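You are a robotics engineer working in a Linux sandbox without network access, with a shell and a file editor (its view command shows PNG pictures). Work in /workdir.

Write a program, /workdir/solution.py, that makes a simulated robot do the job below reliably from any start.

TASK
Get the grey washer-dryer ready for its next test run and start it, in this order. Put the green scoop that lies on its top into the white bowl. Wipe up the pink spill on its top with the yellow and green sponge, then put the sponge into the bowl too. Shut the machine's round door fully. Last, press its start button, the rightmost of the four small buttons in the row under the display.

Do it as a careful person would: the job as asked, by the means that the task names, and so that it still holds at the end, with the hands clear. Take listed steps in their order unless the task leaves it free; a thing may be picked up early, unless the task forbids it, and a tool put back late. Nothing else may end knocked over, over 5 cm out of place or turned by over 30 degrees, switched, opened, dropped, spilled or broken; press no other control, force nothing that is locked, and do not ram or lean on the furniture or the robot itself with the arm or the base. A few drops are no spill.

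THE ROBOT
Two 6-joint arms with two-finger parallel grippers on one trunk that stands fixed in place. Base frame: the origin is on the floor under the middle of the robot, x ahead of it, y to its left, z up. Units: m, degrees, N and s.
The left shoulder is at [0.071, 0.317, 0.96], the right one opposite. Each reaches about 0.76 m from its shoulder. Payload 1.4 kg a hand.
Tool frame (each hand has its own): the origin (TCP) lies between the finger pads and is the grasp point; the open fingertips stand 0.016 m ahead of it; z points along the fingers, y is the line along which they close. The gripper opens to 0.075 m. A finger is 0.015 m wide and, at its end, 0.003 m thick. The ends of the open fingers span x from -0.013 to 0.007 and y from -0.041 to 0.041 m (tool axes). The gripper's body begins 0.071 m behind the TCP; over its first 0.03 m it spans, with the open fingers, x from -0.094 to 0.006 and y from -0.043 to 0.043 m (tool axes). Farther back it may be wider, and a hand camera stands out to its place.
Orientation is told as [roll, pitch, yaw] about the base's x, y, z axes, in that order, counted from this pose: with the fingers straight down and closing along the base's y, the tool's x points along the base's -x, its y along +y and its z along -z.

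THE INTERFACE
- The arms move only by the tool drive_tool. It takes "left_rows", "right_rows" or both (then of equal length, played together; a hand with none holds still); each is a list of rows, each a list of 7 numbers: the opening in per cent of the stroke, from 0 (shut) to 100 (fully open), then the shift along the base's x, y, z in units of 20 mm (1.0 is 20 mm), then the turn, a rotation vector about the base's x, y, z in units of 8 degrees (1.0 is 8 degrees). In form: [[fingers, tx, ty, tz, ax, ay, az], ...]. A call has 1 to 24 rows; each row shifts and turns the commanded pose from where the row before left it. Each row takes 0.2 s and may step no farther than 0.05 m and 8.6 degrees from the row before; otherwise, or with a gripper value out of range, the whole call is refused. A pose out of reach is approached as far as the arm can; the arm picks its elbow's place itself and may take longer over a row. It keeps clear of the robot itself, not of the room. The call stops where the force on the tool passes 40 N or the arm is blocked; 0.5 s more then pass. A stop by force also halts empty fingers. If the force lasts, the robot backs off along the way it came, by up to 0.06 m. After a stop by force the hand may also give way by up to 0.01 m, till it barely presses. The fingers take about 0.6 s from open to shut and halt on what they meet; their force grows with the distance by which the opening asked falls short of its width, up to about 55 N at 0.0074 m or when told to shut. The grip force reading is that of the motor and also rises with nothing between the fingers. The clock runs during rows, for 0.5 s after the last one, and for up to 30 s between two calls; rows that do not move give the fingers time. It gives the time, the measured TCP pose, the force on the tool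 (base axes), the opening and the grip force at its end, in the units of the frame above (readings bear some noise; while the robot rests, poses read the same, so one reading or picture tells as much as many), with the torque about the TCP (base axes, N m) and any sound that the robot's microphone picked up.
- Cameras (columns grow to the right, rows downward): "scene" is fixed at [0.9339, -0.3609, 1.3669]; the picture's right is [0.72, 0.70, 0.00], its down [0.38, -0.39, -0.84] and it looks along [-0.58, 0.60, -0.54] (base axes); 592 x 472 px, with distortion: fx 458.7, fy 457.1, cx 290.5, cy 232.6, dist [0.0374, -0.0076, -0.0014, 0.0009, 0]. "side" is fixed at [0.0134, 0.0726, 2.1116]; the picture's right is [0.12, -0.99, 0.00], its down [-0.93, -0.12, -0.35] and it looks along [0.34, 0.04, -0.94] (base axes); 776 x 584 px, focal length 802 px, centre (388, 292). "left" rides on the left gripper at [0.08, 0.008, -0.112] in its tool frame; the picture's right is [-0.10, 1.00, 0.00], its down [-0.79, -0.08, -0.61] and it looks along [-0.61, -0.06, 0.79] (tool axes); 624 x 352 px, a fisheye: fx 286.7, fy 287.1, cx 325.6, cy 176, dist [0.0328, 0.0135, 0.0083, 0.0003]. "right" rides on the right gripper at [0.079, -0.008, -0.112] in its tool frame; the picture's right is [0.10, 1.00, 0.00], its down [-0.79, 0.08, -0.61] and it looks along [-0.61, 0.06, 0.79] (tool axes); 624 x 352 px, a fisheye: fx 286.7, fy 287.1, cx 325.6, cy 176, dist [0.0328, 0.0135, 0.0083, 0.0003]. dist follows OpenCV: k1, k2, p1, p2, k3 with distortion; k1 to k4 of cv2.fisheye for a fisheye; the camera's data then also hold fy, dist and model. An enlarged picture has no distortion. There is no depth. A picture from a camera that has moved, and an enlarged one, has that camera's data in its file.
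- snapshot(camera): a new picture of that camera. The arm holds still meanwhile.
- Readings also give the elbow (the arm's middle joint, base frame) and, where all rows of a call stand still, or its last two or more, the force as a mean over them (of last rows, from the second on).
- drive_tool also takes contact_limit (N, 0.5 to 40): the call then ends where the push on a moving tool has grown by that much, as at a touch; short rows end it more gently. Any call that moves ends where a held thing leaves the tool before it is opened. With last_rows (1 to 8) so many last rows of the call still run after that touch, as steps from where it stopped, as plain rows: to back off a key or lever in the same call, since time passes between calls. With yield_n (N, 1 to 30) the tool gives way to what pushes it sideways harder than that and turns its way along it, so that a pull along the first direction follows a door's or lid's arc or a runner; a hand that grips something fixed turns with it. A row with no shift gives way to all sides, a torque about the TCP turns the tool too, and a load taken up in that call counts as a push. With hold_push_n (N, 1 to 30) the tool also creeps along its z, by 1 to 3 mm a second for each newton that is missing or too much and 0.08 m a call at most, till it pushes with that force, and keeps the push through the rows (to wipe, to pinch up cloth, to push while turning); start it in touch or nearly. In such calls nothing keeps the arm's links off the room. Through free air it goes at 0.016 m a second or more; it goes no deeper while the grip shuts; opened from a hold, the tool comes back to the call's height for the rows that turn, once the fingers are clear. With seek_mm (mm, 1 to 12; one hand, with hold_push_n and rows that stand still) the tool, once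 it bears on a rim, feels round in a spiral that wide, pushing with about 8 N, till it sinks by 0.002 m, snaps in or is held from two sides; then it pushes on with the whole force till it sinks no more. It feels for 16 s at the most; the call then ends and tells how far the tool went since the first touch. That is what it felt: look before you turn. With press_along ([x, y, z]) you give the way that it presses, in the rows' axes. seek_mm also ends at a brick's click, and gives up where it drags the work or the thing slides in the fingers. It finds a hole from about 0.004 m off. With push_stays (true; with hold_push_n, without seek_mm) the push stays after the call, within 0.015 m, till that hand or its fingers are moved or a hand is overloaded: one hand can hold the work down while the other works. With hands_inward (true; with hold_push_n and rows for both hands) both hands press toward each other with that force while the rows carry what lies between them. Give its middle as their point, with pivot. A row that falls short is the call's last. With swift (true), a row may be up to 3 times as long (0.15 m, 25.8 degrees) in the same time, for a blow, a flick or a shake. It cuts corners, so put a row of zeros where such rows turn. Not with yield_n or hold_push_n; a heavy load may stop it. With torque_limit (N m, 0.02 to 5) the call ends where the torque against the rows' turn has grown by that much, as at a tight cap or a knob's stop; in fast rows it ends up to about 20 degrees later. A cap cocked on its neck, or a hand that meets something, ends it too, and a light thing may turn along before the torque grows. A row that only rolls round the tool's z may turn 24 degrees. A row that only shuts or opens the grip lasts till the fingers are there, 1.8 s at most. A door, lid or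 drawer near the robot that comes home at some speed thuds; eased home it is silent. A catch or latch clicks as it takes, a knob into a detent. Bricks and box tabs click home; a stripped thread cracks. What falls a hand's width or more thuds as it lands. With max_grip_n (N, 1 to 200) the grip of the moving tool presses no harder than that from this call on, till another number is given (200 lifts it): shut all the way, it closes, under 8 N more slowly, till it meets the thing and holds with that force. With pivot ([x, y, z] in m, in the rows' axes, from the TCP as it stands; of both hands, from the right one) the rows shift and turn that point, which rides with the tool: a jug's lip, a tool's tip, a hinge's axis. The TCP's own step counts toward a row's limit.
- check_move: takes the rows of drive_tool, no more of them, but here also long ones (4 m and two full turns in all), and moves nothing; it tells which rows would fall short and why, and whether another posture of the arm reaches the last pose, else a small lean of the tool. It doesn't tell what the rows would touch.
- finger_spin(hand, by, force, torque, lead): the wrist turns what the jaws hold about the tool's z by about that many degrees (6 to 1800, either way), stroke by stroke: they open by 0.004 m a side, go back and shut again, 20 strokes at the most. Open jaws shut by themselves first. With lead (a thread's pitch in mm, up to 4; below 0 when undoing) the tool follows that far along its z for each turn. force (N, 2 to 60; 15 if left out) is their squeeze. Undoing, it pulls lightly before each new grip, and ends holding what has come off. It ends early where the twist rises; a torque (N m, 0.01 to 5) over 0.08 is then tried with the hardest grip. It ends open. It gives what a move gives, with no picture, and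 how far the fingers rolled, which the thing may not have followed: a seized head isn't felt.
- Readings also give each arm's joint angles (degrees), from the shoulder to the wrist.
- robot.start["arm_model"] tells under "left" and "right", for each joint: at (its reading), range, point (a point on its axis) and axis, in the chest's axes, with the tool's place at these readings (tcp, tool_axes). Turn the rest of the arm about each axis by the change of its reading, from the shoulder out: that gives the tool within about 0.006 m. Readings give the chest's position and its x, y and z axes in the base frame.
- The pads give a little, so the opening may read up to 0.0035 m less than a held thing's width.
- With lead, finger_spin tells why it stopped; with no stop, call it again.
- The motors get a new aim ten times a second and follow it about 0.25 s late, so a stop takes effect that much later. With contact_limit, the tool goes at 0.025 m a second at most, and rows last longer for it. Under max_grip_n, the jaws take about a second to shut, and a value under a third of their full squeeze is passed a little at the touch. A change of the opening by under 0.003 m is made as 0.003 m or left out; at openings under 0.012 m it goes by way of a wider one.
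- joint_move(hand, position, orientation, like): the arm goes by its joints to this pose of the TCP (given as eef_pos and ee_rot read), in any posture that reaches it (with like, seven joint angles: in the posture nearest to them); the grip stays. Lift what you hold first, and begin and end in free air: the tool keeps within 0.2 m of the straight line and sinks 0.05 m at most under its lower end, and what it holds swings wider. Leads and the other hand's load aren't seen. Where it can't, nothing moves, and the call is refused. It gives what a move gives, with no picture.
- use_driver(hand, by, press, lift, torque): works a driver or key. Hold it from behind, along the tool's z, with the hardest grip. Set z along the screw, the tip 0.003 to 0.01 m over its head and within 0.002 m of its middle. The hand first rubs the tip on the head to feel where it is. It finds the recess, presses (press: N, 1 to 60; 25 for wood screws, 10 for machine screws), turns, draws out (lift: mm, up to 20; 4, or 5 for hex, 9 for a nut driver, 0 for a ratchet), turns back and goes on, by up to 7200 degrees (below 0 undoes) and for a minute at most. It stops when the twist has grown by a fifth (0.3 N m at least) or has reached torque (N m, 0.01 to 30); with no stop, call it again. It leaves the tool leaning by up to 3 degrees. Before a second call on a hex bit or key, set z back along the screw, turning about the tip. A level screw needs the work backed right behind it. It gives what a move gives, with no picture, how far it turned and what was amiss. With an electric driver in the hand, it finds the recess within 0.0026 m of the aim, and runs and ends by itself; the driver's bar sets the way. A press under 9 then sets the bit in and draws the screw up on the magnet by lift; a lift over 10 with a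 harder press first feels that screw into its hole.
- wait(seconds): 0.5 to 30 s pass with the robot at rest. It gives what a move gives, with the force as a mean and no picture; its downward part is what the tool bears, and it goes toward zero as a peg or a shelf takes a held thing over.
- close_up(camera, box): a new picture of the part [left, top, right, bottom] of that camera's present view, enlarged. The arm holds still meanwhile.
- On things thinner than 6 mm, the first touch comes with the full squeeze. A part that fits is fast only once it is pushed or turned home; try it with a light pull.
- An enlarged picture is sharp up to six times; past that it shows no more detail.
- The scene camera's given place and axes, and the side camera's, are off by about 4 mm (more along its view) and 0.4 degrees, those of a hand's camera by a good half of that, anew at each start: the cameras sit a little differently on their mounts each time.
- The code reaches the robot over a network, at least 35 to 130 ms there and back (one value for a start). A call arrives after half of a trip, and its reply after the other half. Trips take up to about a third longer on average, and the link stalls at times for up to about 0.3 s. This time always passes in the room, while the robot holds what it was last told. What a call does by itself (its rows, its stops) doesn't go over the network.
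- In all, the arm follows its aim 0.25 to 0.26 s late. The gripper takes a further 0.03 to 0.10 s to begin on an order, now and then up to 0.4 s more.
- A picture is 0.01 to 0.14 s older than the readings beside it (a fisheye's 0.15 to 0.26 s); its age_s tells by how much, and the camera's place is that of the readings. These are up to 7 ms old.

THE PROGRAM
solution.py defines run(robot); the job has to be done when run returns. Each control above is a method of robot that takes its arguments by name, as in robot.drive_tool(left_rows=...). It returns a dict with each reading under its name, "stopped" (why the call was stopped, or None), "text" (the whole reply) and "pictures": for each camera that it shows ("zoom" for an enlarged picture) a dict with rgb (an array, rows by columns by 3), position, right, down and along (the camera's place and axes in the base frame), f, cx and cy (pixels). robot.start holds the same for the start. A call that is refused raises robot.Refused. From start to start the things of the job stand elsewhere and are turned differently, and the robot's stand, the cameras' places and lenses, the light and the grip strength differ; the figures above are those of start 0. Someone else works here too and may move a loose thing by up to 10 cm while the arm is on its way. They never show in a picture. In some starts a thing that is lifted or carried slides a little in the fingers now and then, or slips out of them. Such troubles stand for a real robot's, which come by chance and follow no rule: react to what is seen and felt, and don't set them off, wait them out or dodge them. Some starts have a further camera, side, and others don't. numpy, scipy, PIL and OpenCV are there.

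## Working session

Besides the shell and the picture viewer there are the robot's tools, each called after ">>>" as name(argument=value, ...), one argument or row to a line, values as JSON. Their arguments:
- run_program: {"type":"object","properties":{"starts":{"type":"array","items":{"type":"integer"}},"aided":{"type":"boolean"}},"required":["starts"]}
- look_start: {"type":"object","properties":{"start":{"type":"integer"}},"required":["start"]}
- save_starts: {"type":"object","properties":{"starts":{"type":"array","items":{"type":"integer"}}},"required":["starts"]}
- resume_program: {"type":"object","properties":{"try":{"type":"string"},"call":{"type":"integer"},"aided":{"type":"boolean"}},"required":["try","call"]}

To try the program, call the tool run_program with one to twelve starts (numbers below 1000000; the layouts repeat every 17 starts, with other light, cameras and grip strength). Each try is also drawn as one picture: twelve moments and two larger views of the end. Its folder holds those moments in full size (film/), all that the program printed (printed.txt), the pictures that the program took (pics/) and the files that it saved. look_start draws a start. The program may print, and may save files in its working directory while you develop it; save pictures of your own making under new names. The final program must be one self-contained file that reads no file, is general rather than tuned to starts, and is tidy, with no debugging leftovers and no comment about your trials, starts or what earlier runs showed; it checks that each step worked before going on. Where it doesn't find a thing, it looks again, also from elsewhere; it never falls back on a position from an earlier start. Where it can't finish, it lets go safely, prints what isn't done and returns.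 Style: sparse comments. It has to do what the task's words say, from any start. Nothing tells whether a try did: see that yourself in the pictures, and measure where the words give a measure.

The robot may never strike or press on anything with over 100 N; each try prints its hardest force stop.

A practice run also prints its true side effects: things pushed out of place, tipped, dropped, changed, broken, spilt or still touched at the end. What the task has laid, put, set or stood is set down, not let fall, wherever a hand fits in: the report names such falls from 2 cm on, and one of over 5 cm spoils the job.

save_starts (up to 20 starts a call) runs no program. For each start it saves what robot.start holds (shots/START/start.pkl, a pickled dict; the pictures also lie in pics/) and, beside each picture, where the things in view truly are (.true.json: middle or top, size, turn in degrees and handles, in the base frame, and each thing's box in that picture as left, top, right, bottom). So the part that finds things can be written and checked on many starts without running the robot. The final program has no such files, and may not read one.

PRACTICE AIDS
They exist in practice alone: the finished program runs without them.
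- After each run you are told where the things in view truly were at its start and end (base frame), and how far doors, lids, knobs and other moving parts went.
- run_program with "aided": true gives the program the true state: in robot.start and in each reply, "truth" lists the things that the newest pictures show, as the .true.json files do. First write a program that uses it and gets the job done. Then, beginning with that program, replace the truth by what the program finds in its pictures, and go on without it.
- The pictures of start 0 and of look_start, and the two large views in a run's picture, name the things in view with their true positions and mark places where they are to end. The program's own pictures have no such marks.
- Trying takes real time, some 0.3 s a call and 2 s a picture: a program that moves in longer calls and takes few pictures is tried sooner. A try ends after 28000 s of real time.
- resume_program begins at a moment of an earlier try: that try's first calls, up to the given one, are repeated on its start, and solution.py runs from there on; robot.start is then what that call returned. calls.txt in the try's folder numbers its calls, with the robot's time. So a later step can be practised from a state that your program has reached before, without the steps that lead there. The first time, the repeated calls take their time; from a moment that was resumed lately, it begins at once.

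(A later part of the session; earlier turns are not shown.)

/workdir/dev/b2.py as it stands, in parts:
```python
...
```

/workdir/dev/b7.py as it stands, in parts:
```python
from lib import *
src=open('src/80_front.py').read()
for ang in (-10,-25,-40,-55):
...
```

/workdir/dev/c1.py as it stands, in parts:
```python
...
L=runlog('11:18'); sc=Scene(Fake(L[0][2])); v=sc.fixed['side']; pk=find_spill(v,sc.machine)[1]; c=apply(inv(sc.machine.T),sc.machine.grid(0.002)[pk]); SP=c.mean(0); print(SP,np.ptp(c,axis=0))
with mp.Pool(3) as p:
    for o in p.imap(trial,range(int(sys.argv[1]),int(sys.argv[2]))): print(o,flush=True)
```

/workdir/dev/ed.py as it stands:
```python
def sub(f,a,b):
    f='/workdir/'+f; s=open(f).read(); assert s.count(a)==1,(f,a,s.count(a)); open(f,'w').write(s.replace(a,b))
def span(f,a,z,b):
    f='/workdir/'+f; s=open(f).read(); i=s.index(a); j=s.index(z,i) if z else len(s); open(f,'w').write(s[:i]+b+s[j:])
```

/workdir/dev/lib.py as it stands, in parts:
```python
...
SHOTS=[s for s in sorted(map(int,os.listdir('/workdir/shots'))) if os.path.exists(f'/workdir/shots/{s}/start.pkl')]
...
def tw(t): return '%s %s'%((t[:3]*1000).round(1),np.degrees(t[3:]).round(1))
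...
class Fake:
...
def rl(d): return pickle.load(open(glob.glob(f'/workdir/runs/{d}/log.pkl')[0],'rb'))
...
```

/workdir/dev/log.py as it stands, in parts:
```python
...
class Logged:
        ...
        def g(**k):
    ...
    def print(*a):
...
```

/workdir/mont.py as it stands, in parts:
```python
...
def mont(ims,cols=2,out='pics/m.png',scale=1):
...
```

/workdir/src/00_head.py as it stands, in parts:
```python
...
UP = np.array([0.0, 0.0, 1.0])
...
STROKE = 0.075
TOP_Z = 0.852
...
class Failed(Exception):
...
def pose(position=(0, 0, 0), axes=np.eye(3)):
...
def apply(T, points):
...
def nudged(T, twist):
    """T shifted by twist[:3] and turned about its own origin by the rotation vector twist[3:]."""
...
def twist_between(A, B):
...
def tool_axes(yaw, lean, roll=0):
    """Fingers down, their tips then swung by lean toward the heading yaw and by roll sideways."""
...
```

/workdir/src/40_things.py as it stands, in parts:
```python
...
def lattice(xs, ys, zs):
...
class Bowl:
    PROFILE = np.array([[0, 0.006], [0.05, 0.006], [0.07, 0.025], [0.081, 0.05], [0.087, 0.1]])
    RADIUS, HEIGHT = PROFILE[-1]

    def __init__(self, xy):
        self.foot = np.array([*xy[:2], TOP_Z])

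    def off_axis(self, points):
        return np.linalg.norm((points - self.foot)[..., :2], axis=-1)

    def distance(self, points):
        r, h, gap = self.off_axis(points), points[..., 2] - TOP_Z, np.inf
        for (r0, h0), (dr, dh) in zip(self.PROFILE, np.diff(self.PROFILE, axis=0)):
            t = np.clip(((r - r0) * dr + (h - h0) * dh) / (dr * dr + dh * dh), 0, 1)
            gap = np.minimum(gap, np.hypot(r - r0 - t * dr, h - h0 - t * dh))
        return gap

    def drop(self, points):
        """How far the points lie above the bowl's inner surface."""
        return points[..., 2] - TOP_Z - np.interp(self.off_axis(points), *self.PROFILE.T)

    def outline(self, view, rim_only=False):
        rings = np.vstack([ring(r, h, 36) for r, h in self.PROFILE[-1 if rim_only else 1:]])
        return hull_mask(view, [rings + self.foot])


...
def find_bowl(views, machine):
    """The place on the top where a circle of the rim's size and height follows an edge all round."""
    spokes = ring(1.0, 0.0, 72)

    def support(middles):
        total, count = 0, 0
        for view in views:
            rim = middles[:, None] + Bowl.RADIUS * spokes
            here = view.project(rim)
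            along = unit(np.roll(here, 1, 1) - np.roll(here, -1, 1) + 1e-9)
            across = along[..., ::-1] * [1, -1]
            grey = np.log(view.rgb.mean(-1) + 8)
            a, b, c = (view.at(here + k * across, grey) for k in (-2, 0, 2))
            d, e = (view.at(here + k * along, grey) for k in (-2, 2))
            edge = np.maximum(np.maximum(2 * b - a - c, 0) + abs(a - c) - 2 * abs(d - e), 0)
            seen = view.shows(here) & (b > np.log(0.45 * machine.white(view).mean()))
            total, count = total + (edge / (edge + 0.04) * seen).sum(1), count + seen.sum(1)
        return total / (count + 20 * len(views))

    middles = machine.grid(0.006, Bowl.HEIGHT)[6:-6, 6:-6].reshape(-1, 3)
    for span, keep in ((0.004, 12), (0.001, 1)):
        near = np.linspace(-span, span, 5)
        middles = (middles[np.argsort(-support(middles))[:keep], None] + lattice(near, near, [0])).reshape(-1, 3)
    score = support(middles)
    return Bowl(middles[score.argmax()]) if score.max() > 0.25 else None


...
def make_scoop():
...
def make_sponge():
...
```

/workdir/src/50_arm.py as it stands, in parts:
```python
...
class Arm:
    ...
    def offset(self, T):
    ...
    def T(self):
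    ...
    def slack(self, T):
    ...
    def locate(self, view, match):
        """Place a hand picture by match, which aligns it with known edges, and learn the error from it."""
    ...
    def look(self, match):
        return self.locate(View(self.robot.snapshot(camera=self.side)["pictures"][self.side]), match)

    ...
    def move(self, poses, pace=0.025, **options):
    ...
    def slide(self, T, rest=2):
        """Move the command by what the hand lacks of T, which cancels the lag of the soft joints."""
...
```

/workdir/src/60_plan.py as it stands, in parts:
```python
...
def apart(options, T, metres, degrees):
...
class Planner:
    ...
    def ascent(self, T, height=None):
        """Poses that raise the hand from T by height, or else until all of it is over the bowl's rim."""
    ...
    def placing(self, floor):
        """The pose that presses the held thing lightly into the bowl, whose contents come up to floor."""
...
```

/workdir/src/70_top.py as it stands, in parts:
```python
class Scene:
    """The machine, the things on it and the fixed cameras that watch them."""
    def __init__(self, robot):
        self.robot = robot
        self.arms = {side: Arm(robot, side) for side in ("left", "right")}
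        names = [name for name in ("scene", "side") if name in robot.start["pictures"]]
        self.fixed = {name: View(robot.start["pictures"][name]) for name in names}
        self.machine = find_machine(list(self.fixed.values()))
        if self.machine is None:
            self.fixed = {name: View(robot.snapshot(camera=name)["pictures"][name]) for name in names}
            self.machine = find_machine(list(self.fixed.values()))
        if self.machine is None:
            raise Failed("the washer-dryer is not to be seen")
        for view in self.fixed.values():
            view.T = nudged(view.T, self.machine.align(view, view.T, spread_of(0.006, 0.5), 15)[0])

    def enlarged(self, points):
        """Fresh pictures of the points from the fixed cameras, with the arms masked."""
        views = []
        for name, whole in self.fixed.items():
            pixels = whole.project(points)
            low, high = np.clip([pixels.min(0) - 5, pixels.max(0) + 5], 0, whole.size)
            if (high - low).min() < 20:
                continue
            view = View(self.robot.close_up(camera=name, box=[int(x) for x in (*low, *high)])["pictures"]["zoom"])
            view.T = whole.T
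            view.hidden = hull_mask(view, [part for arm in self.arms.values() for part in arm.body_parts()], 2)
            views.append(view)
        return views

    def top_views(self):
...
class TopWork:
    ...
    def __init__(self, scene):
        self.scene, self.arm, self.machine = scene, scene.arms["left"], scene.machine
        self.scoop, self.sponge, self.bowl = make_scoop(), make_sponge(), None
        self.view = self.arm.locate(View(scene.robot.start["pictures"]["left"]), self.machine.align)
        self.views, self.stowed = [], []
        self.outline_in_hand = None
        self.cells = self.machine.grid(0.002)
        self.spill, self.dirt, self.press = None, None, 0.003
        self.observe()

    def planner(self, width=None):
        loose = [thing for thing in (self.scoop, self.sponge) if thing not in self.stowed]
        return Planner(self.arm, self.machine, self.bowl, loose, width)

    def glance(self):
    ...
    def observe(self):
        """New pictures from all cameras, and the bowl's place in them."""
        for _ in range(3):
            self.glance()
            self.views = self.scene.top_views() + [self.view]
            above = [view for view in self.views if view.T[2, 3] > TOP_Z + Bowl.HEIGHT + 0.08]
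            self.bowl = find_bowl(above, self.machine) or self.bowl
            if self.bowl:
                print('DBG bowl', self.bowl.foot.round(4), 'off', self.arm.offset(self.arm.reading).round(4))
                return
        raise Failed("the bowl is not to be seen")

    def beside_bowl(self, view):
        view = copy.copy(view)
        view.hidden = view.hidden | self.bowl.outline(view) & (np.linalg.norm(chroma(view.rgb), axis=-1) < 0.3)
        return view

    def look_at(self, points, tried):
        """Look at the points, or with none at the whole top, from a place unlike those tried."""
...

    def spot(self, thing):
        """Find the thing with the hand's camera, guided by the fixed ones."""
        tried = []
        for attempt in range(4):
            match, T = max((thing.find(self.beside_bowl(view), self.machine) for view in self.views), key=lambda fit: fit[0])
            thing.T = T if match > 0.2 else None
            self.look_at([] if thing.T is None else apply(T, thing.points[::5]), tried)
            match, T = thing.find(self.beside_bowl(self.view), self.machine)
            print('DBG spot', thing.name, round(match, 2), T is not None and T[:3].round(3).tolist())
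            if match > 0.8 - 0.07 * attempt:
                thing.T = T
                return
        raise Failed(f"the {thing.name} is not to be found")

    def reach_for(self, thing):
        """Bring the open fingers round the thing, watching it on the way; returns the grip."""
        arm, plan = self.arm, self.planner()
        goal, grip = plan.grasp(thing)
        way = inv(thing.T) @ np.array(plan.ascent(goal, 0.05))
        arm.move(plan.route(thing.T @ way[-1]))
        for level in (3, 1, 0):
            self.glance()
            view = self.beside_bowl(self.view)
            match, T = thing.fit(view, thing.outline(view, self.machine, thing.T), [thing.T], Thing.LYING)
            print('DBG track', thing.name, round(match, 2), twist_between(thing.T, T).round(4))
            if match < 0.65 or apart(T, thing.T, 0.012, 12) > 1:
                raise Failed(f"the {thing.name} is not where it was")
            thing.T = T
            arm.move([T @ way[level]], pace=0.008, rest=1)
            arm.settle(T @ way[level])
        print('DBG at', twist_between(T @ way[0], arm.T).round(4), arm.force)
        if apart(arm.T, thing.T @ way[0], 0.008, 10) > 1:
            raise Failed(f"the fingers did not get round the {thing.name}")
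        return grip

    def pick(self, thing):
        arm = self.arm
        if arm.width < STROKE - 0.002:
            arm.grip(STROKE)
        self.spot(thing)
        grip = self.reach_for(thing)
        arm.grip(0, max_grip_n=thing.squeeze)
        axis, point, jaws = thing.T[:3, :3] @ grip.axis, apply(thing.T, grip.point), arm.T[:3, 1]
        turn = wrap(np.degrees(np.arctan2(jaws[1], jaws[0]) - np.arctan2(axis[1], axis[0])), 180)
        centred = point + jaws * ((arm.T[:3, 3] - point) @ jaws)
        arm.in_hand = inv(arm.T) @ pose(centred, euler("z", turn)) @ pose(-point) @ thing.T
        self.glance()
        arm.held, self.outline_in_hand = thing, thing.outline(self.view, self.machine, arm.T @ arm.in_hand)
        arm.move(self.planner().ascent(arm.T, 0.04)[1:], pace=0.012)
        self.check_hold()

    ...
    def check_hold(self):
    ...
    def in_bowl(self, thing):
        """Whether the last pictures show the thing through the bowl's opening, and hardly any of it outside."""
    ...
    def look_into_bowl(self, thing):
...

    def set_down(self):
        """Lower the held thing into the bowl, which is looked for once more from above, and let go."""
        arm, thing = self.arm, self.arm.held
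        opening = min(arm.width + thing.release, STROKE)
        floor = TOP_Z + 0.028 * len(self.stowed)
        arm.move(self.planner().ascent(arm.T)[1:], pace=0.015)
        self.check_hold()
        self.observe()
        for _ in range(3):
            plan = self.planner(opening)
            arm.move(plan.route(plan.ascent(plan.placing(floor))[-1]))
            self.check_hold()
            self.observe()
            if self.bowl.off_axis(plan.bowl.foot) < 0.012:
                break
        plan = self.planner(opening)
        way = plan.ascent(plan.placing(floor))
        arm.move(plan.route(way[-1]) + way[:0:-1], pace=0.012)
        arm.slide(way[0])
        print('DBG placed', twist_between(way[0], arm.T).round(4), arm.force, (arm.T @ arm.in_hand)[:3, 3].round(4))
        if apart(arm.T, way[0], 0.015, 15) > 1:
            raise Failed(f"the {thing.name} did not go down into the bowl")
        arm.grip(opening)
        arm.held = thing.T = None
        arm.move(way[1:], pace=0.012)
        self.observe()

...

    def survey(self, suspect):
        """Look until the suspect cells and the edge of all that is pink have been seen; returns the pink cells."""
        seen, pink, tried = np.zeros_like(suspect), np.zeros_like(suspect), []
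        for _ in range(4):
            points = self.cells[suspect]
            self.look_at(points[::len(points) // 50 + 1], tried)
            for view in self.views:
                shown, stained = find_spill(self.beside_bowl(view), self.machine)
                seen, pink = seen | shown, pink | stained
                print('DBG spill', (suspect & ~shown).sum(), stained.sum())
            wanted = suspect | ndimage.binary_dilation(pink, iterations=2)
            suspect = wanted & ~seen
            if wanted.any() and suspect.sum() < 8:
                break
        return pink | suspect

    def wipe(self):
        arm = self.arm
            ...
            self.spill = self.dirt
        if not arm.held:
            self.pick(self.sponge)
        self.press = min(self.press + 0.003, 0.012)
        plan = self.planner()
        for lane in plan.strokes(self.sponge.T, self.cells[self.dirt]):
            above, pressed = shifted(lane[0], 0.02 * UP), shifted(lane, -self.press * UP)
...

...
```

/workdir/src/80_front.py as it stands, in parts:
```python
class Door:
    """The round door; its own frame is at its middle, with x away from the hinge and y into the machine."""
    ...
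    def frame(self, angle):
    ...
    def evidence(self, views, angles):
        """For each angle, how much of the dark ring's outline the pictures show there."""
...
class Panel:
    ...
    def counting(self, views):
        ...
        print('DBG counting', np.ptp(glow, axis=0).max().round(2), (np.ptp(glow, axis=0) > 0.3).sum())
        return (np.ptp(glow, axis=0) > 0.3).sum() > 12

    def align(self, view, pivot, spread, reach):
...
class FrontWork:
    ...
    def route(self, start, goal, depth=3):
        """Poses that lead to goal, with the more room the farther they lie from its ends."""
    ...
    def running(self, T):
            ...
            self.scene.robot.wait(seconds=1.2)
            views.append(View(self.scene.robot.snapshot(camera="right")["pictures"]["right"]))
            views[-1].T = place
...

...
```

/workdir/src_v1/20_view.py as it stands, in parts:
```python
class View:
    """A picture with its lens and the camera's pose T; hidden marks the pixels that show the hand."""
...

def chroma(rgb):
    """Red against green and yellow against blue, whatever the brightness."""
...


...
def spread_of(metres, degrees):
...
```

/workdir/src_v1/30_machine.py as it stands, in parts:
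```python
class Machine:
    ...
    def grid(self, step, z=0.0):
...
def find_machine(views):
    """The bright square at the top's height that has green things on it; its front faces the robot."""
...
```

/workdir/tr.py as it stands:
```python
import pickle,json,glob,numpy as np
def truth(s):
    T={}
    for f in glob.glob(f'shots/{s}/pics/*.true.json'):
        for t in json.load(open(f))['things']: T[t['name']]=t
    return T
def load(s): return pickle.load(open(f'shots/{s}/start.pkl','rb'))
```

```bash
cd /workdir && sed -i 's/mp.Pool(3)/mp.Pool(2)/' dev/c1.py && OMP_NUM_THREADS=1 timeout 560 python3 dev/c1.py 0 48 > dev/c1.txt 2>&1; cat dev/c1.txt | sed 's/  */ /g'
```

```text
[-0.0521 0.1544 0. ] [0.074 0.066 0. ]
0 s0 scoop [6. 7.] t37 | scoop gap 103 w0.041 877] y0 l51 r0 room 9 sl 10 up 11 put z0.875 tilt 30 room 11 sl 11 | sponge gap 166 w0.064 8] y-45 l30 r0 room 5 sl 12 up 11 lanes 2 cov 1.00 put z0.888 tilt 0 room 14 sl 11
1 s1 scoop [3. 6.] t-7 | scoop gap 98 w0.041 9] y-2 l54 r20 room 2 sl 6 up 6 put z0.866 tilt 24 room 11 sl 11 | sponge gap 166 w0.064 ] y-45 l33 r-0 room 5 sl 11 up 11 lanes 2 cov 1.00 put z0.890 tilt 2 room 11 sl 11
2 s2 scoop [-6. 3.] t28 | scoop gap 139 w0.015 77] y-0 l48 r0 room 9 sl 11 up 12 put z0.879 tilt 15 room 10 sl 11 | sponge gap 166 w0.064 8] y-45 l30 r0 room 5 sl 11 up 11 lanes 2 cov 1.00 put z0.888 tilt 0 room 14 sl 11
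3 s3 scoop [1. 6.] t27 | scoop gap 120 w0.015 7] y-10 l48 r0 room 9 sl 10 up 12 put z0.880 tilt 17 room 10 sl 19 | sponge gap 167 w0.064 8] y-45 l30 r0 room 5 sl 11 up 10 lanes 2 cov 1.00 put z0.888 tilt 0 room 14 sl 13
4 s0 sponge [3. 7.] t43 | scoop gap 54 w0.015 1] y-20 l39 r5 room 9 sl 10 up 11 put z0.871 tilt 8 room 10 sl 11 | sponge gap 131 w0.064 78] y-2 l33 r0 room 5 sl 35 up 29 lanes 2 cov 1.00 put z0.888 tilt 0 room 12 sl 11
5 s1 sponge [9. 1.] t1 | scoop gap 54 w0.015 ] y-20 l51 r5 room 8 sl 11 up 11 put z0.877 tilt 20 room 10 sl 11 | sponge gap 77 w0.064 8] y-44 l33 r0 room 5 sl 11 up 11 lanes 2 cov 1.00 put z0.890 tilt 2 room 11 sl 11
6 s2 sponge [-1. -7.] t-12 | scoop gap 54 w0.015 ] y-28 l51 r5 room 9 sl 11 up 11 put z0.877 tilt 18 room 11 sl 11 | sponge gap 185 w0.064 8] y123 l30 r0 room 5 sl 11 up 11 lanes 2 cov 1.00 put z0.888 tilt 0 room 14 sl 11
7 s3 sponge [ 4. -9.] t25 | scoop gap 54 w0.015 8] y-37 l42 r0 room 9 sl 10 up 11 put z0.875 tilt 6 room 10 sl 28 | sponge gap 151 w0.064 8] y-20 l33 r0 room 5 sl 23 up 17 lanes 2 cov 1.00 put z0.888 tilt 0 room 12 sl 24
8 s0 bowl [9. 0.] t-10 | scoop gap 105 w0.015 7] y-28 l45 r0 room 9 sl 10 up 11 put z0.881 tilt 6 room 9 sl 10 | sponge gap 259 w0.064 8] y-45 l30 r0 room 5 sl 12 up 11 lanes 2 cov 1.00 put z0.901 tilt 16 room 10 sl 11
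9 s1 bowl [5. 4.] t9 | scoop gap 53 w0.015 ] y-20 l51 r5 room 8 sl 11 up 11 put z0.886 tilt 25 room 8 sl 10 | sponge gap 222 w0.064 ] y-45 l33 r-0 room 5 sl 11 up 11 lanes 2 cov 1.00 put z0.904 tilt 21 room 10 sl 10
10 s2 bowl [2. 6.] t30 | scoop gap 16 w0.015 ] y-28 l51 r5 room 9 sl 11 up 11 put z0.876 tilt 13 room 10 sl 11 | sponge gap 195 w0.064 8] y-45 l30 r0 room 5 sl 11 up 11 lanes 2 cov 1.00 put z0.897 tilt 11 room 11 sl 10
11 s3 bowl [3. 5.] t39 | scoop gap 29 w0.015 8] y-37 l42 r0 room 9 sl 10 up 11 put z0.876 tilt 7 room 10 sl 11 | sponge gap 203 w0.064 8] y-45 l30 r0 room 5 sl 11 up 10 lanes 2 cov 1.00 put z0.888 tilt 0 room 14 sl 11
12 s0 scoop [-8. 5.] t-28 | scoop gap 123 w0.015 ] y74 l51 r-5 room 2 sl 10 up 11 put z0.874 tilt 15 room 11 sl 11 | sponge gap 166 w0.064 8] y-45 l30 r0 room 5 sl 12 up 11 lanes 2 cov 1.00 put z0.888 tilt 0 room 14 sl 11
13 s1 scoop [8. 5.] t28 FAILED there is no way to grasp the scoop
14 s2 scoop [6. 2.] t18 | scoop gap 63 w0.041 7] y-10 l51 r0 room 9 sl 11 up 12 put z0.875 tilt 30 room 11 sl 11 | sponge gap 166 w0.064 8] y-45 l30 r0 room 5 sl 11 up 11 lanes 2 cov 1.00 put z0.888 tilt 0 room 14 sl 11
15 s3 scoop [4. 7.] t-32 | scoop gap 83 w0.015 ] y-35 l54 r10 room 4 sl 10 up 11 put z0.871 tilt 22 room 10 sl 26 | sponge gap 167 w0.064 8] y-45 l30 r0 room 5 sl 11 up 10 lanes 2 cov 1.00 put z0.888 tilt 0 room 14 sl 13
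16 s0 sponge [ 0. -7.] t-37 | scoop gap 54 w0.015 7] y-28 l45 r0 room 9 sl 10 up 11 put z0.877 tilt 12 room 10 sl 11 | sponge gap 178 w0.064 78] y98 l30 r0 room 5 sl 10 up 10 lanes 2 cov 1.00 put z0.888 tilt 0 room 14 sl 11
17 s1 sponge [5. 2.] t5 | scoop gap 54 w0.015 ] y-20 l51 r5 room 8 sl 11 up 11 put z0.877 tilt 20 room 10 sl 11 | sponge gap 112 w0.064 8] y-40 l33 r0 room 5 sl 11 up 11 lanes 2 cov 1.00 put z0.890 tilt 2 room 11 sl 11
18 s2 sponge [ 2. 10.] t6 | scoop gap 54 w0.015 1] y-12 l42 r5 room 5 sl 10 up 10 put z0.872 tilt 12 room 10 sl 11 | sponge gap 148 w0.064 8] y-39 l33 r0 room 5 sl 11 up 11 lanes 2 cov 1.00 put z0.888 tilt 0 room 12 sl 11
19 s3 sponge [2. 6.] t20 | scoop gap 54 w0.015 8] y-37 l42 r0 room 9 sl 10 up 11 put z0.875 tilt 6 room 10 sl 28 | sponge gap 139 w0.064 8] y-25 l33 r0 room 5 sl 13 up 11 lanes 2 cov 1.00 put z0.888 tilt 0 room 12 sl 24
20 s0 bowl [-7. 3.] t-34 | scoop gap 17 w0.041 ] y-37 l51 r-5 room 4 sl 10 up 10 put z0.875 tilt 29 room 12 sl 11 | sponge gap 102 w0.064 8] y-45 l30 r0 room 5 sl 12 up 11 lanes 1 cov 0.88 put z0.888 tilt 0 room 14 sl 11
21 s1 bowl [ 8. -0.] t19 | scoop gap 99 w0.015 ] y-20 l51 r5 room 8 sl 11 up 11 put z0.882 tilt 12 room 7 sl 10 | sponge gap 246 w0.064 ] y-45 l33 r-0 room 5 sl 11 up 11 lanes 2 cov 1.00 put z0.903 tilt 19 room 10 sl 11
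22 s2 bowl [-6. -1.] t-37 | scoop gap 58 w0.015 ] y-20 l54 r-5 room 4 sl 11 up 11 put z0.880 tilt 24 room 11 sl 11 | sponge gap 107 w0.064 8] y-45 l30 r0 room 5 sl 11 up 11 lanes 3 cov 0.85 put z0.888 tilt 0 room 14 sl 11
23 s3 bowl [ 7. -5.] t-33 | scoop gap 127 w0.015 8] y-37 l42 r0 room 9 sl 10 up 11 put z0.875 tilt 6 room 10 sl 18 | sponge gap 232 w0.064 8] y-45 l30 r0 room 5 sl 11 up 10 lanes 2 cov 1.00 put z0.888 tilt 0 room 14 sl 11
24 s0 scoop [-7. 0.] t7 | scoop gap 99 w0.015 8] y-30 l39 r0 room 9 sl 10 up 11 put z0.875 tilt 6 room 10 sl 11 | sponge gap 166 w0.064 8] y-45 l30 r0 room 5 sl 12 up 11 lanes 2 cov 1.00 put z0.888 tilt 0 room 14 sl 11
25 s1 scoop [-2. 5.] t-26 | scoop gap 81 w0.015 ] y-21 l54 r15 room 6 sl 10 up 10 put z0.869 tilt 22 room 11 sl 11 | sponge gap 166 w0.064 ] y-45 l33 r-0 room 5 sl 11 up 11 lanes 2 cov 1.00 put z0.890 tilt 2 room 11 sl 11
26 s2 scoop [-3. -5.] t-39 | scoop gap 12 w0.015 1] y-51 l39 r5 room 5 sl 11 up 11 put z0.870 tilt 7 room 10 sl 12 | sponge gap 166 w0.064 8] y-45 l30 r0 room 5 sl 11 up 11 lanes 2 cov 1.00 put z0.888 tilt 0 room 14 sl 11
27 s3 scoop [-10. 1.] t26 | scoop gap 139 w0.015 8] y-19 l33 r0 room 9 sl 10 up 11 put z0.873 tilt 0 room 10 sl 19 | sponge gap 167 w0.064 8] y-45 l30 r0 room 5 sl 11 up 10 lanes 2 cov 1.00 put z0.888 tilt 0 room 14 sl 13
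28 s0 sponge [8. 4.] t24 | scoop gap 54 w0.015 7] y-28 l45 r0 room 9 sl 10 up 11 put z0.877 tilt 12 room 10 sl 11 | sponge gap 76 w0.064 8] y-21 l33 r0 room 5 sl 29 up 23 lanes 2 cov 1.00 put z0.888 tilt 0 room 12 sl 11
29 s1 sponge [3. 7.] t2 | scoop gap 54 w0.015 ] y-37 l54 r15 room 9 sl 11 up 11 put z0.875 tilt 20 room 10 sl 11 | sponge gap 134 w0.064 8] y-43 l33 r0 room 5 sl 11 up 11 lanes 2 cov 1.00 put z0.890 tilt 2 room 11 sl 11
30 s2 sponge [-5. 5.] t-37 | scoop gap 54 w0.015 ] y-28 l51 r5 room 9 sl 11 up 11 put z0.877 tilt 18 room 11 sl 11 | sponge gap 214 w0.064 78] y98 l33 r0 room 5 sl 16 up 12 lanes 2 cov 1.00 put z0.888 tilt 0 room 12 sl 11
31 s3 sponge [4. 4.] t16 | scoop gap 54 w0.015 8] y-37 l42 r0 room 9 sl 10 up 11 put z0.875 tilt 6 room 10 sl 28 | sponge gap 126 w0.064 8] y-29 l33 r0 room 5 sl 14 up 11 lanes 2 cov 1.00 put z0.888 tilt 0 room 12 sl 24
32 s0 bowl [-4. -5.] t4 | scoop gap 96 w0.015 7] y-28 l45 r0 room 9 sl 10 up 11 put z0.877 tilt 9 room 10 sl 31 | sponge gap 123 w0.064 8] y-45 l30 r0 room 5 sl 12 up 11 lanes 1 cov 0.88 put z0.888 tilt 0 room 14 sl 12
33 s1 bowl [-6. -5.] t37 | scoop gap 99 w0.015 ] y-20 l51 r5 room 8 sl 11 up 11 put z0.875 tilt 16 room 10 sl 12 | sponge gap 108 w0.064 ] y-45 l33 r-0 room 5 sl 11 up 11 lanes 3 cov 0.86 put z0.888 tilt 0 room 12 sl 11
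34 s2 bowl [6. 7.] t-23 | scoop gap 42 w0.015 ] y-28 l51 r5 room 9 sl 11 up 11 put z0.886 tilt 15 room 8 sl 10 | sponge gap 239 w0.064 8] y-45 l30 r0 room 5 sl 11 up 11 lanes 2 cov 1.00 put z0.905 tilt 23 room 10 sl 10
35 s3 bowl [-7. -0.] t39 | scoop gap 46 w0.015 y-37 l54 r-10 room 9 sl 7 up 7 put z0.877 tilt 25 room 10 sl 25 | sponge gap 94 w0.064 8] y-45 l30 r0 room 5 sl 11 up 10 lanes 3 cov 0.65 put z0.888 tilt 0 room 14 sl 26
36 s0 scoop [-3. 6.] t35 | scoop gap 144 w0.015 877] y7 l48 r0 room 9 sl 10 up 11 put z0.879 tilt 15 room 10 sl 11 | sponge gap 166 w0.064 8] y-45 l30 r0 room 5 sl 12 up 11 lanes 2 cov 1.00 put z0.888 tilt 0 room 14 sl 11
37 s1 scoop [1. 5.] t-28 FAILED there is no way to grasp the scoop
38 s2 scoop [-3. -5.] t20 | scoop gap 43 w0.015 8] y-25 l36 r0 room 9 sl 11 up 11 put z0.874 tilt 3 room 10 sl 11 | sponge gap 166 w0.064 8] y-45 l30 r0 room 5 sl 11 up 11 lanes 2 cov 1.00 put z0.888 tilt 0 room 14 sl 11
39 s3 scoop [-8. 2.] t26 | scoop gap 134 w0.015 8] y-19 l33 r0 room 9 sl 10 up 11 put z0.873 tilt 0 room 10 sl 19 | sponge gap 167 w0.064 8] y-45 l30 r0 room 5 sl 11 up 10 lanes 2 cov 1.00 put z0.888 tilt 0 room 14 sl 13
40 s0 sponge [ 8. -3.] t40 | scoop gap 54 w0.015 7] y-28 l45 r0 room 9 sl 10 up 11 put z0.877 tilt 12 room 10 sl 11 | sponge gap 90 w0.064 78] y-5 l33 r0 room 5 sl 40 up 35 lanes 2 cov 1.00 put z0.888 tilt 0 room 12 sl 11
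41 s1 sponge [3. 8.] t-34 | scoop gap 54 w0.015 ] y-37 l54 r15 room 9 sl 11 up 11 put z0.875 tilt 20 room 10 sl 11 | sponge gap 132 w0.064 8] y101 l33 r0 room 5 sl 11 up 11 lanes 2 cov 1.00 put z0.890 tilt 2 room 11 sl 11
42 s2 sponge [ 7. -1.] t32 | scoop gap 54 w0.015 ] y-28 l51 r5 room 9 sl 11 up 11 put z0.877 tilt 18 room 11 sl 11 | sponge gap 91 w0.064 8] y-13 l33 r0 room 5 sl 31 up 26 lanes 2 cov 1.00 put z0.888 tilt 0 room 12 sl 11
43 s3 sponge [ 3. -4.] t-43 | scoop gap 54 w0.015 8] y-37 l42 r0 room 9 sl 10 up 11 put z0.875 tilt 6 room 10 sl 28 | sponge gap 144 w0.064 78] y92 l33 r0 room 5 sl 21 up 16 lanes 2 cov 1.00 put z0.888 tilt 0 room 12 sl 24
44 s0 bowl [2. 6.] t32 | scoop gap 13 w0.015 7] y-28 l45 r0 room 4 sl 10 up 11 put z0.876 tilt 7 room 10 sl 11 | sponge gap 189 w0.064 8] y-45 l30 r0 room 5 sl 12 up 11 lanes 2 cov 1.00 put z0.895 tilt 8 room 9 sl 9
45 s1 bowl [ 1. -8.] t24 | scoop gap 129 w0.015 ] y-20 l51 r5 room 8 sl 11 up 11 put z0.875 tilt 16 room 10 sl 11 | sponge gap 173 w0.064 ] y-45 l33 r-0 room 5 sl 11 up 11 lanes 2 cov 1.00 put z0.888 tilt 0 room 12 sl 11
46 s2 bowl [4. 4.] t-20 | scoop gap 38 w0.015 ] y-28 l51 r5 room 9 sl 11 up 11 put z0.874 tilt 13 room 9 sl 11 | sponge gap 205 w0.064 8] y-45 l30 r0 room 5 sl 11 up 11 lanes 2 cov 1.00 put z0.896 tilt 10 room 11 sl 11
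47 s3 bowl [ 8. -3.] t-3 | scoop gap 119 w0.015 8] y-37 l42 r0 room 9 sl 10 up 11 put z0.876 tilt 7 room 10 sl 12 | sponge gap 251 w0.064 8] y-45 l30 r0 room 5 sl 11 up 10 lanes 2 cov 1.00 put z0.888 tilt 0 room 14 sl 12
```

```bash
cd /workdir && grep -E 'hold|refit|bowl|placed|!!' runs/009_start12/dbg.txt | cut -c1-150 | head -24; cat > dev/c2.py <<'E'
from lib import *
# post-wipe pictures, rectified and with stretched pinkness
ims=[]
for n in sys.argv[1:]:
  for d in sorted(glob.glob(f'/workdir/runs/{int(n):03d}_*')):
    L=rl(os.path.basename(d)); calls=[int(l.split()[0]) for l in open(d+'/dbg.txt') if 'DBG spill' in l]
    for c in (calls[0],calls[-1]):
        i=max(j for j in range(c+1) if L[j][1].get('camera')=='left')
        im=L[i][2]['pictures']['left']['rgb'].astype(np.float32); g=cv2.GaussianBlur(im,(0,0),1); m=g.mean(-1,keepdims=True); w=np.median(g[m[...,0]>np.percentile(m,60)],0); g=g/w*w.mean()
        ims.append(cv2.resize(np.clip(m+5*(g-g.mean(-1,keepdims=True)),0,255).astype(np.uint8),(400,226)))
mont(ims,4)
E
python3 dev/c2.py 11
```

```text
2 DBG bowl [0.5457 0.3359 0.852 ] off [-0.0221  0.0126  0.0067  0.0501 -0.0264 -0.0269]
2 DBG in bowl scoop 0.0 0.0
6 DBG bowl [0.5458 0.3355 0.852 ] off [-0.0169  0.0051  0.008   0.0291 -0.0589 -0.0201]
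21 DBG hold 0.0154 0.96
23 DBG bowl [0.5457 0.3359 0.852 ] off [-0.0156  0.0051  0.0047  0.0406 -0.0666 -0.0184]
26 DBG hold 0.0153 0.36
26 DBG refit 0.94 [ 0.0049 -0.001  -0.0155  0.0192 -0.1859 -0.0385]
28 DBG bowl [0.5485 0.2454 0.852 ] off [-0.0153 -0.0008  0.0073  0.0228 -0.0742 -0.017 ]
30 DBG hold 0.0153 0.98
32 DBG bowl [0.5505 0.2439 0.852 ] off [-0.0132 -0.0043  0.0079  0.0115 -0.0767 -0.0139]
35 DBG placed [ 0.0011  0.0004  0.0059  0.0008 -0.0039  0.0003] [4.1 0.7 3. ] [0.5432 0.2475 0.8728]
40 DBG bowl [0.5502 0.2432 0.852 ] off [-0.0126 -0.0043  0.007   0.0102 -0.0748 -0.0139]
40 DBG in bowl scoop 25.9 0.0
40 DBG in bowl scoop 25.9 0.0
43 DBG bowl [0.549  0.2459 0.852 ] off [-0.0131 -0.0007  0.0033  0.0217 -0.0699 -0.0237]
47 DBG bowl [0.549  0.2454 0.852 ] off [-0.0161  0.0021  0.0028  0.0357 -0.0573 -0.022 ]
62 DBG hold 0.0404 0.86
76 DBG hold 0.0404 0.84
80 DBG bowl [0.5485 0.2454 0.852 ] off [-0.0176 -0.0012  0.0127  0.0363 -0.0645 -0.0084]
82 DBG bowl [0.5485 0.2459 0.852 ] off [-0.0179 -0.0008  0.0131  0.0372 -0.0634 -0.0083]
85 DBG hold 0.0404 0.85
87 DBG bowl [0.55   0.2434 0.852 ] off [-0.0118 -0.0037  0.0084  0.0095 -0.0748 -0.012 ]
90 DBG placed [ 0.0083 -0.0005  0.0086 -0.0042 -0.0395 -0.0001] [ 5.  -0.3  3.2] [0.5587 0.2428 0.897 ]
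95 DBG bowl [0.551  0.2444 0.852 ] off [-0.0123 -0.0043  0.0078  0.0094 -0.0752 -0.0158]
```

View /workdir/pics/m.png

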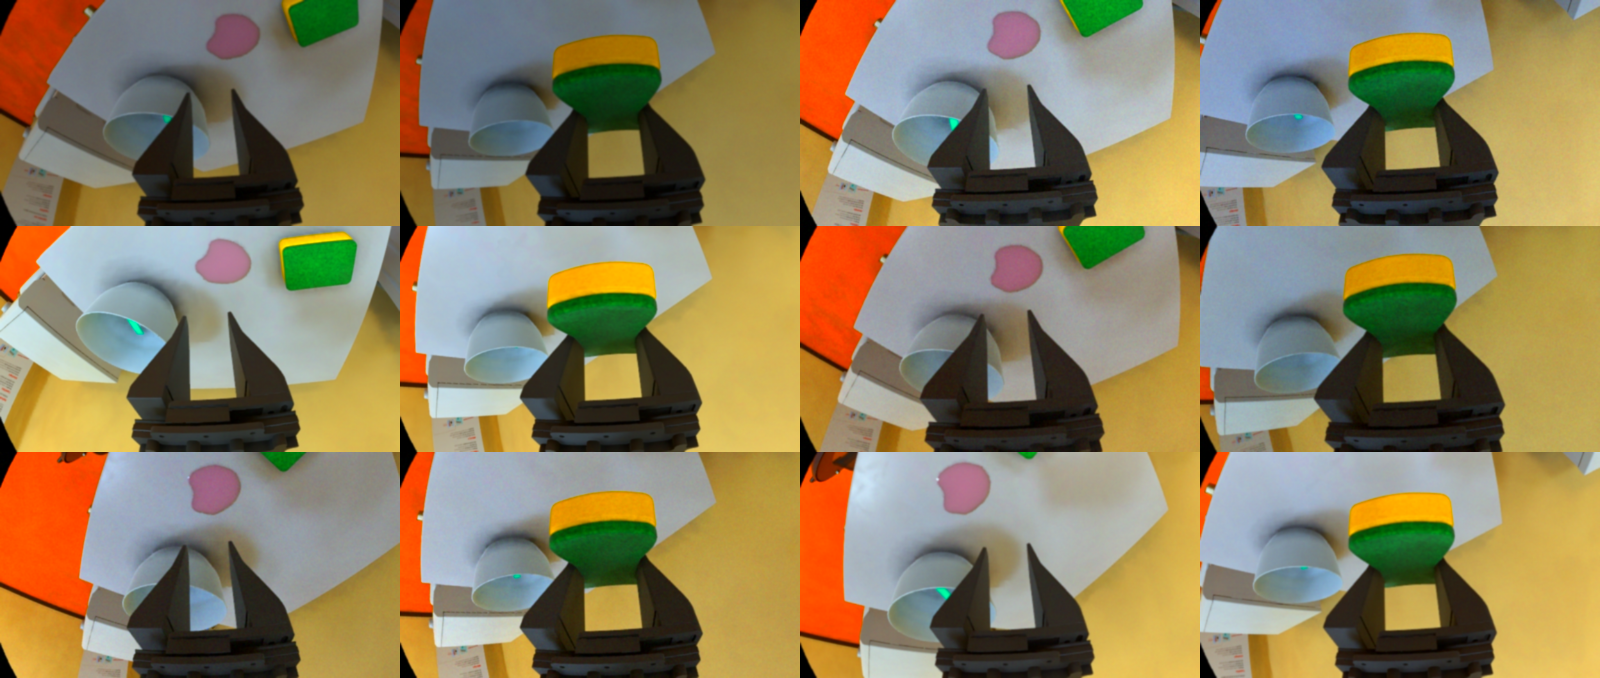

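```bash
cd /workdir && rm -rf src_v2 && cp -r src src_v2 && cd dev && cat > e1.py <<'E'
from ed import *
f='src/70_top.py'
span(f,'''        names = [name for name in ("scene", "side")''','''    def enlarged(''','''        names = [name for name in ("scene", "side") if name in robot.start["pictures"]]
        self.fixed = {name: View(robot.start["pictures"][name]) for name in names}
        self.machine = find_machine(list(self.fixed.values())) or self.search()
        for view in self.fixed.values():
            view.T = nudged(view.T, self.machine.align(view, view.T, spread_of(0.006, 0.5), 15)[0])

    def search(self):
        """Look for the machine again, with the hands raised and their cameras as well."""
        for height in (0.1, 0.2):
            for arm in self.arms.values():
                arm.move([pose(arm.home[:3, 3] + height * UP, tool_axes(0, 25))])
            views = [snapshot(self.robot, name) for name in [*self.fixed, *self.arms]]
            for some in (views[:len(self.fixed)], *zip(views)):
                machine = find_machine(some)
                if machine:
                    return machine
        raise Failed("the washer-dryer is not to be found")

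''')
span(f,'''        self.scoop, self.sponge, self.bowl = make''','''    def planner(''','''        self.scoop, self.sponge = make_scoop(), make_sponge()
        self.bowl, self.bowl_in_view = Bowl(Bowl.UNSEEN), False
        self.view = self.arm.locate(View(scene.robot.start["pictures"]["left"]), self.machine.align)
        self.views, self.stowed = [], []
        self.outline_in_hand = None
        self.cells = self.machine.grid(0.002)
        self.spill, self.dirt, self.press = None, None, 0.003

''')
span(f,'''        for _ in range(3):
            self.glance()
            self.views =''','''    def beside_bowl(''','''        self.glance()
        self.views = self.scene.top_views() + [self.view]
        bowl = find_bowl([view for view in self.views if view.T[2, 3] > TOP_Z + Bowl.HEIGHT + 0.08], self.machine)
        self.bowl, self.bowl_in_view = bowl or self.bowl, bowl is not None
        print('DBG bowl', self.bowl.foot.round(4), self.bowl_in_view, 'off', self.arm.offset(self.arm.reading).round(4))

    def check_bowl(self, plan):
        self.observe()
        if self.bowl.off_axis(plan.bowl.foot) > 0.012:
            raise Failed("the bowl is not where it was")

''')
sub(f,'''    def spot(self, thing):''','''    def spot_bowl(self):
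        tried = []
        self.observe()
        while not self.bowl_in_view:
            if len(tried) == 3:
                raise Failed("the bowl is not to be found")
            self.look_at([], tried)

    def spot(self, thing):''')
sub(f,'''        for level in (3, 1, 0):
            self.glance()
''','''        self.check_bowl(plan)
        for level in (3, 1, 0):
            self.glance()
''')
sub(f,'''        arm, plan = self.arm, self.planner()
        goal, grip''','''        arm = self.arm
        if arm.width < STROKE - 0.002:
            arm.grip(STROKE)
        plan = self.planner()
        goal, grip''')
sub(f,'''        arm = self.arm
        if arm.width < STROKE - 0.002:
            arm.grip(STROKE)
        self.spot(thing)
        grip = self.reach_for(thing)
''','''        arm, grip = self.arm, self.reach_for(thing)
''')
span(f,'''    def set_down(self):''','''    def survey(''','''    def carry_to_bowl(self, opening):
        """Bring the held thing over the bowl; returns the plan, made from there, and its way up from the bottom."""
        arm, floor = self.arm, TOP_Z + 0.028 * len(self.stowed)
        arm.move(self.planner().ascent(arm.T)[1:], pace=0.015)
        for _ in range(2):
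            self.check_hold()
            self.spot_bowl()
            plan = self.planner(opening)
            way = plan.ascent(plan.placing(floor))
            arm.move(plan.route(way[-1]))
        return plan, way

    def set_down(self):
        arm, thing = self.arm, self.arm.held
        opening = min(arm.width + thing.release, STROKE)
        plan, way = self.carry_to_bowl(opening)
        down = way[:0:-1]
        for part in (down[:4], down[4:-2]):
            arm.move(part, pace=0.012)
            self.check_hold()
            self.check_bowl(plan)
            if abs(apply(arm.in_hand, thing.points) - plan.load).max() > 0.008:
                raise Failed(f"the {thing.name} slid in the fingers")
        arm.move(down[-2:], pace=0.012)
        arm.slide(way[0])
        print('DBG placed', twist_between(way[0], arm.T).round(4), arm.force, (arm.T @ arm.in_hand)[:3, 3].round(4))
        if apart(arm.T, way[0], 0.015, 15) > 1:
            raise Failed(f"the {thing.name} did not go down into the bowl")
        arm.grip(opening)
        arm.held = thing.T = None
        arm.move(way[1:], pace=0.012)
        self.observe()

    def put_away(self, thing):
        if not self.arm.held:
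            self.spot_bowl()
            for step in (self.spot, self.pick):
                if not self.in_bowl(thing):
                    step(thing)
        if self.arm.held:
            self.set_down()
        if not self.look_into_bowl(thing):
            raise Failed(f"the {thing.name} is not in the bowl")
        self.stowed.append(thing)

''')
sub(f,'''        if not arm.held:
            self.pick(self.sponge)
''','''        if not arm.held:
            self.spot(self.sponge)
            self.pick(self.sponge)
        self.observe()
''')
sub('src/40_things.py','''    RADIUS, HEIGHT = PROFILE[-1]
''','''    RADIUS, HEIGHT = PROFILE[-1]
    UNSEEN = (9.0, 0.0)  # in nobody's way
''')
sub('src/40_things.py','''    return Bowl(middles[score.argmax()]) if''','''    print('DBG support', score.max().round(2))
    return Bowl(middles[score.argmax()]) if''')
sub('src/20_view.py','''def chroma(rgb):''','''def snapshot(robot, camera):
    return View(robot.snapshot(camera=camera)["pictures"][camera])


def chroma(rgb):''')
sub('src/50_arm.py','''View(self.robot.snapshot(camera=self.side)["pictures"][self.side])''','snapshot(self.robot, self.side)')
f='src/80_front.py'
sub(f,'''View(self.scene.robot.snapshot(camera="right")["pictures"]["right"])''','snapshot(self.scene.robot, "right")')
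sub(f,'''> 0.3).sum() > 12''','''> 0.3).sum() > 40''')
E
python3 e1.py && cd .. && ./mk.sh 0 && cat > dev/c3.py <<'E'
from lib import *
for s in SHOTS[:22]:
    st=load(s); sc=Scene(Fake(st)); D=Door(sc.machine); a=np.arange(0.,100); out=f'{s}'
    arm=sc.arms['right']; v=arm.locate(View(st['pictures']['right']),sc.machine.align)
    for n,w in [*sc.fixed.items(),('right',v)]:
        e=D.evidence([w],a); out+=f' {n} {a[e.argmax()]:.0f} {e.max():.0f} med {np.median(e):.0f} 2nd {e[abs(a-a[e.argmax()])>10].max():.0f} |'
    for h in (0.1,0.2): out+=' %s'%[round(float(arm.slack(pose(arm.home[:3,3]+h*UP,tool_axes(0,25))))) for arm in sc.arms.values()]
    print(out)
E
python3 dev/c3.py
```

```text
0 scene 23 63 med 8 2nd 31 | side 23 43 med 9 2nd 24 | right 23 25 med 1 2nd 21 | [20, 36] [-6, 13]
1 scene 23 31 med 9 2nd 25 | side 23 43 med 9 2nd 19 | right 24 25 med 4 2nd 19 | [19, 41] [-7, 17]
2 scene 23 54 med 5 2nd 27 | side 23 44 med 10 2nd 22 | right 28 23 med 1 2nd 12 | [15, 42] [-11, 19]
3 scene 23 69 med 13 2nd 33 | side 1 42 med 12 2nd 39 | right 24 8 med 0 2nd 4 | [16, 37] [-10, 14]
4 scene 23 64 med 8 2nd 53 | side 24 39 med 10 2nd 19 | right 25 21 med 1 2nd 12 | [16, 37] [-10, 14]
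5 scene 23 65 med 12 2nd 23 | side 24 48 med 8 2nd 21 | right 23 24 med 0 2nd 6 | [17, 41] [-9, 18]
6 scene 23 47 med 9 2nd 23 | side 23 32 med 5 2nd 19 | right 22 7 med 0 2nd 6 | [16, 38] [-10, 15]
7 scene 23 50 med 7 2nd 24 | side 23 39 med 15 2nd 26 | right 24 23 med 1 2nd 11 | [17, 37] [-9, 14]
8 scene 23 40 med 13 2nd 26 | side 22 37 med 11 2nd 22 | right 21 18 med 0 2nd 6 | [16, 34] [-10, 11]
9 scene 22 66 med 10 2nd 24 | side 23 38 med 10 2nd 21 | right 23 22 med 1 2nd 15 | [18, 36] [-8, 13]
10 scene 23 36 med 8 2nd 26 | side 24 43 med 8 2nd 23 | right 21 26 med 3 2nd 20 | [20, 36] [-6, 13]
11 scene 23 48 med 4 2nd 27 | side 23 45 med 9 2nd 22 | right 19 20 med 1 2nd 17 | [16, 34] [-11, 11]
12 scene 23 51 med 8 2nd 26 | side 24 53 med 3 2nd 28 | right 25 11 med 0 2nd 5 | [15, 36] [-11, 13]
13 scene 23 64 med 6 2nd 28 | side 24 38 med 10 2nd 21 | right 23 8 med 0 2nd 5 | [17, 38] [-9, 14]
14 scene 23 41 med 11 2nd 26 | side 24 53 med 7 2nd 24 | right 26 19 med 0 2nd 6 | [17, 40] [-9, 17]
16 scene 24 33 med 9 2nd 26 | side 23 39 med 12 2nd 35 | right 24 26 med 0 2nd 5 | [17, 40] [-9, 16]
17 scene 23 48 med 6 2nd 29 | side 24 41 med 10 2nd 22 | right 23 26 med 1 2nd 19 | [19, 36] [-7, 13]
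18 scene 23 49 med 7 2nd 27 | side 23 40 med 7 2nd 21 | right 24 26 med 3 2nd 19 | [19, 41] [-7, 17]
19 scene 23 53 med 8 2nd 35 | side 23 37 med 12 2nd 26 | right 23 20 med 1 2nd 20 | [17, 42] [-9, 19]
20 scene 23 58 med 7 2nd 31 | side 24 32 med 2 2nd 23 | right 20 7 med 0 2nd 4 | [16, 37] [-10, 13]
21 scene 23 26 med 8 2nd 25 | side 23 43 med 8 2nd 24 | right 24 20 med 1 2nd 13 | [16, 37] [-10, 13]
32 scene 23 37 med 11 2nd 25 | side 24 40 med 8 2nd 22 | right 24 23 med 1 2nd 19 | [16, 40] [-10, 17]
```

```bash
cd /workdir && sed -i 's/for height in (0.1, 0.2):/for height in (0.06, 0.12):/' src/70_top.py && cat > dev/c4.py <<'E'
from lib import *
class Rep:
    def __init__(s,st,z): s.start=st; s.z=z
    def close_up(s,camera,box): return s.z[camera]
for d in sorted(glob.glob('runs/009*')+glob.glob('runs/01[01]*')):
    L=rl(os.path.basename(d)); c=[int(l.split()[0]) for l in open(d+'/dbg.txt') if 'DBG door' in l][0]
    z={L[j][1]['camera']:L[j][2] for j in (c-1,c) if L[j][0]=='close_up'}
    st=dict(L[0][2]); st['pictures']={k:v for k,v in st['pictures'].items() if k!='side'}
    sc=Scene(Rep(st,z)); D=Door(sc.machine); a=np.arange(0.,100); out=os.path.basename(d)
    arm=sc.arms['right']; v=arm.locate(View(st['pictures']['right']),sc.machine.align)
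    w=sc.enlarged(apply(D.frame(a[::20]), lattice([-0.22, 0.25], [0], [-0.22, 0.22])).reshape(-1, 3))
    for n,ws in [('zoom',w),('+right',w+[v])]:
        e=D.evidence(ws,a); e2=e*(abs(a-a[e.argmax()])>10); out+=f' {n} {a[e.argmax()]:.0f}: {e.max():.0f} 2nd {a[e2.argmax()]:.0f}: {e2.max():.0f} |'
    print(out,tw(arm.offset(arm.reading)))
E
python3 dev/c4.py
```

```text
009_start10 zoom 24: 42 2nd 0: 27 | +right 24: 66 2nd 0: 34 | [5.8 6.5 2.2] [ 2.2 -2.   2.2]
009_start11 zoom 23: 50 2nd 8: 27 | +right 24: 68 2nd 13: 32 | [ 6.4  6.7 -0.9] [ 1.7 -3.5  1.8]
009_start12 zoom 23: 53 2nd 7: 26 | +right 23: 62 2nd 6: 30 | [-0.7  0.8  1. ] [-0.5 -0.9  0.2]
009_start13 zoom 23: 64 2nd 3: 29 | +right 23: 71 2nd 3: 33 | [9.9 1.2 4.9] [ 0.6 -1.7 -1.9]
009_start14 zoom 23: 47 2nd 10: 31 | +right 23: 53 2nd 10: 37 | [-8.5 -1.7  3.4] [-2.   2.3 -1.3]
009_start16 zoom 24: 40 2nd 0: 28 | +right 24: 66 2nd 0: 31 | [-2.8  4.1  5.4] [0.5 1.  0.5]
009_start8 zoom 23: 41 2nd 12: 31 | +right 23: 57 2nd 12: 34 | [12.3  3.8  2.7] [ 1.4 -3.5  2.6]
009_start9 zoom 21: 66 2nd 2: 24 | +right 23: 87 2nd 39: 29 | [ 9.5 -1.1  3.7] [-0.9 -2.6  0.2]
010_start10 zoom 24: 42 2nd 0: 27 | +right 24: 66 2nd 0: 35 | [5.8 6.5 2.2] [ 2.2 -2.   2.2]
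010_start14 zoom 23: 47 2nd 10: 31 | +right 23: 54 2nd 10: 36 | [-8.5 -1.7  3.4] [-2.   2.3 -1.3]
010_start17 zoom 23: 50 2nd 6: 31 | +right 23: 75 2nd 6: 37 | [1.4 6.6 1.8] [ 0.4 -2.   0.4]
010_start4 zoom 23: 63 2nd 1: 53 | +right 23: 74 2nd 1: 54 | [3.  1.8 6.6] [-1.4 -1.6 -0.5]
010_start7 zoom 23: 54 2nd 10: 26 | +right 23: 77 2nd 9: 29 | [ 3.4 -0.2  2.7] [-1.1 -1.2  4.4]
011_start10 zoom 24: 42 2nd 0: 27 | +right 24: 66 2nd 0: 35 | [5.8 6.5 2.2] [ 2.2 -2.   2.2]
011_start12 zoom 23: 54 2nd 7: 26 | +right 23: 63 2nd 6: 30 | [-0.7  0.8  1. ] [-0.5 -0.9  0.2]
011_start18 zoom 23: 50 2nd 6: 29 | +right 23: 78 2nd 41: 32 | [ 3.2 -4.4  7.7] [-0.9  1.3 -1.9]
011_start29 zoom 21: 61 2nd 3: 30 | +right 23: 70 2nd 3: 34 | [1.7 0.4 3.4] [-0.8 -1.   0.2]
011_start32 zoom 24: 39 2nd 13: 29 | +right 24: 62 2nd 0: 29 | [-0.9 -0.5  7.5] [-1.2  1.3  2.1]
011_start46 zoom 23: 47 2nd 11: 32 | +right 23: 59 2nd 11: 35 | [-4.1  2.1  0.2] [-0.4 -0.7  0.1]
```

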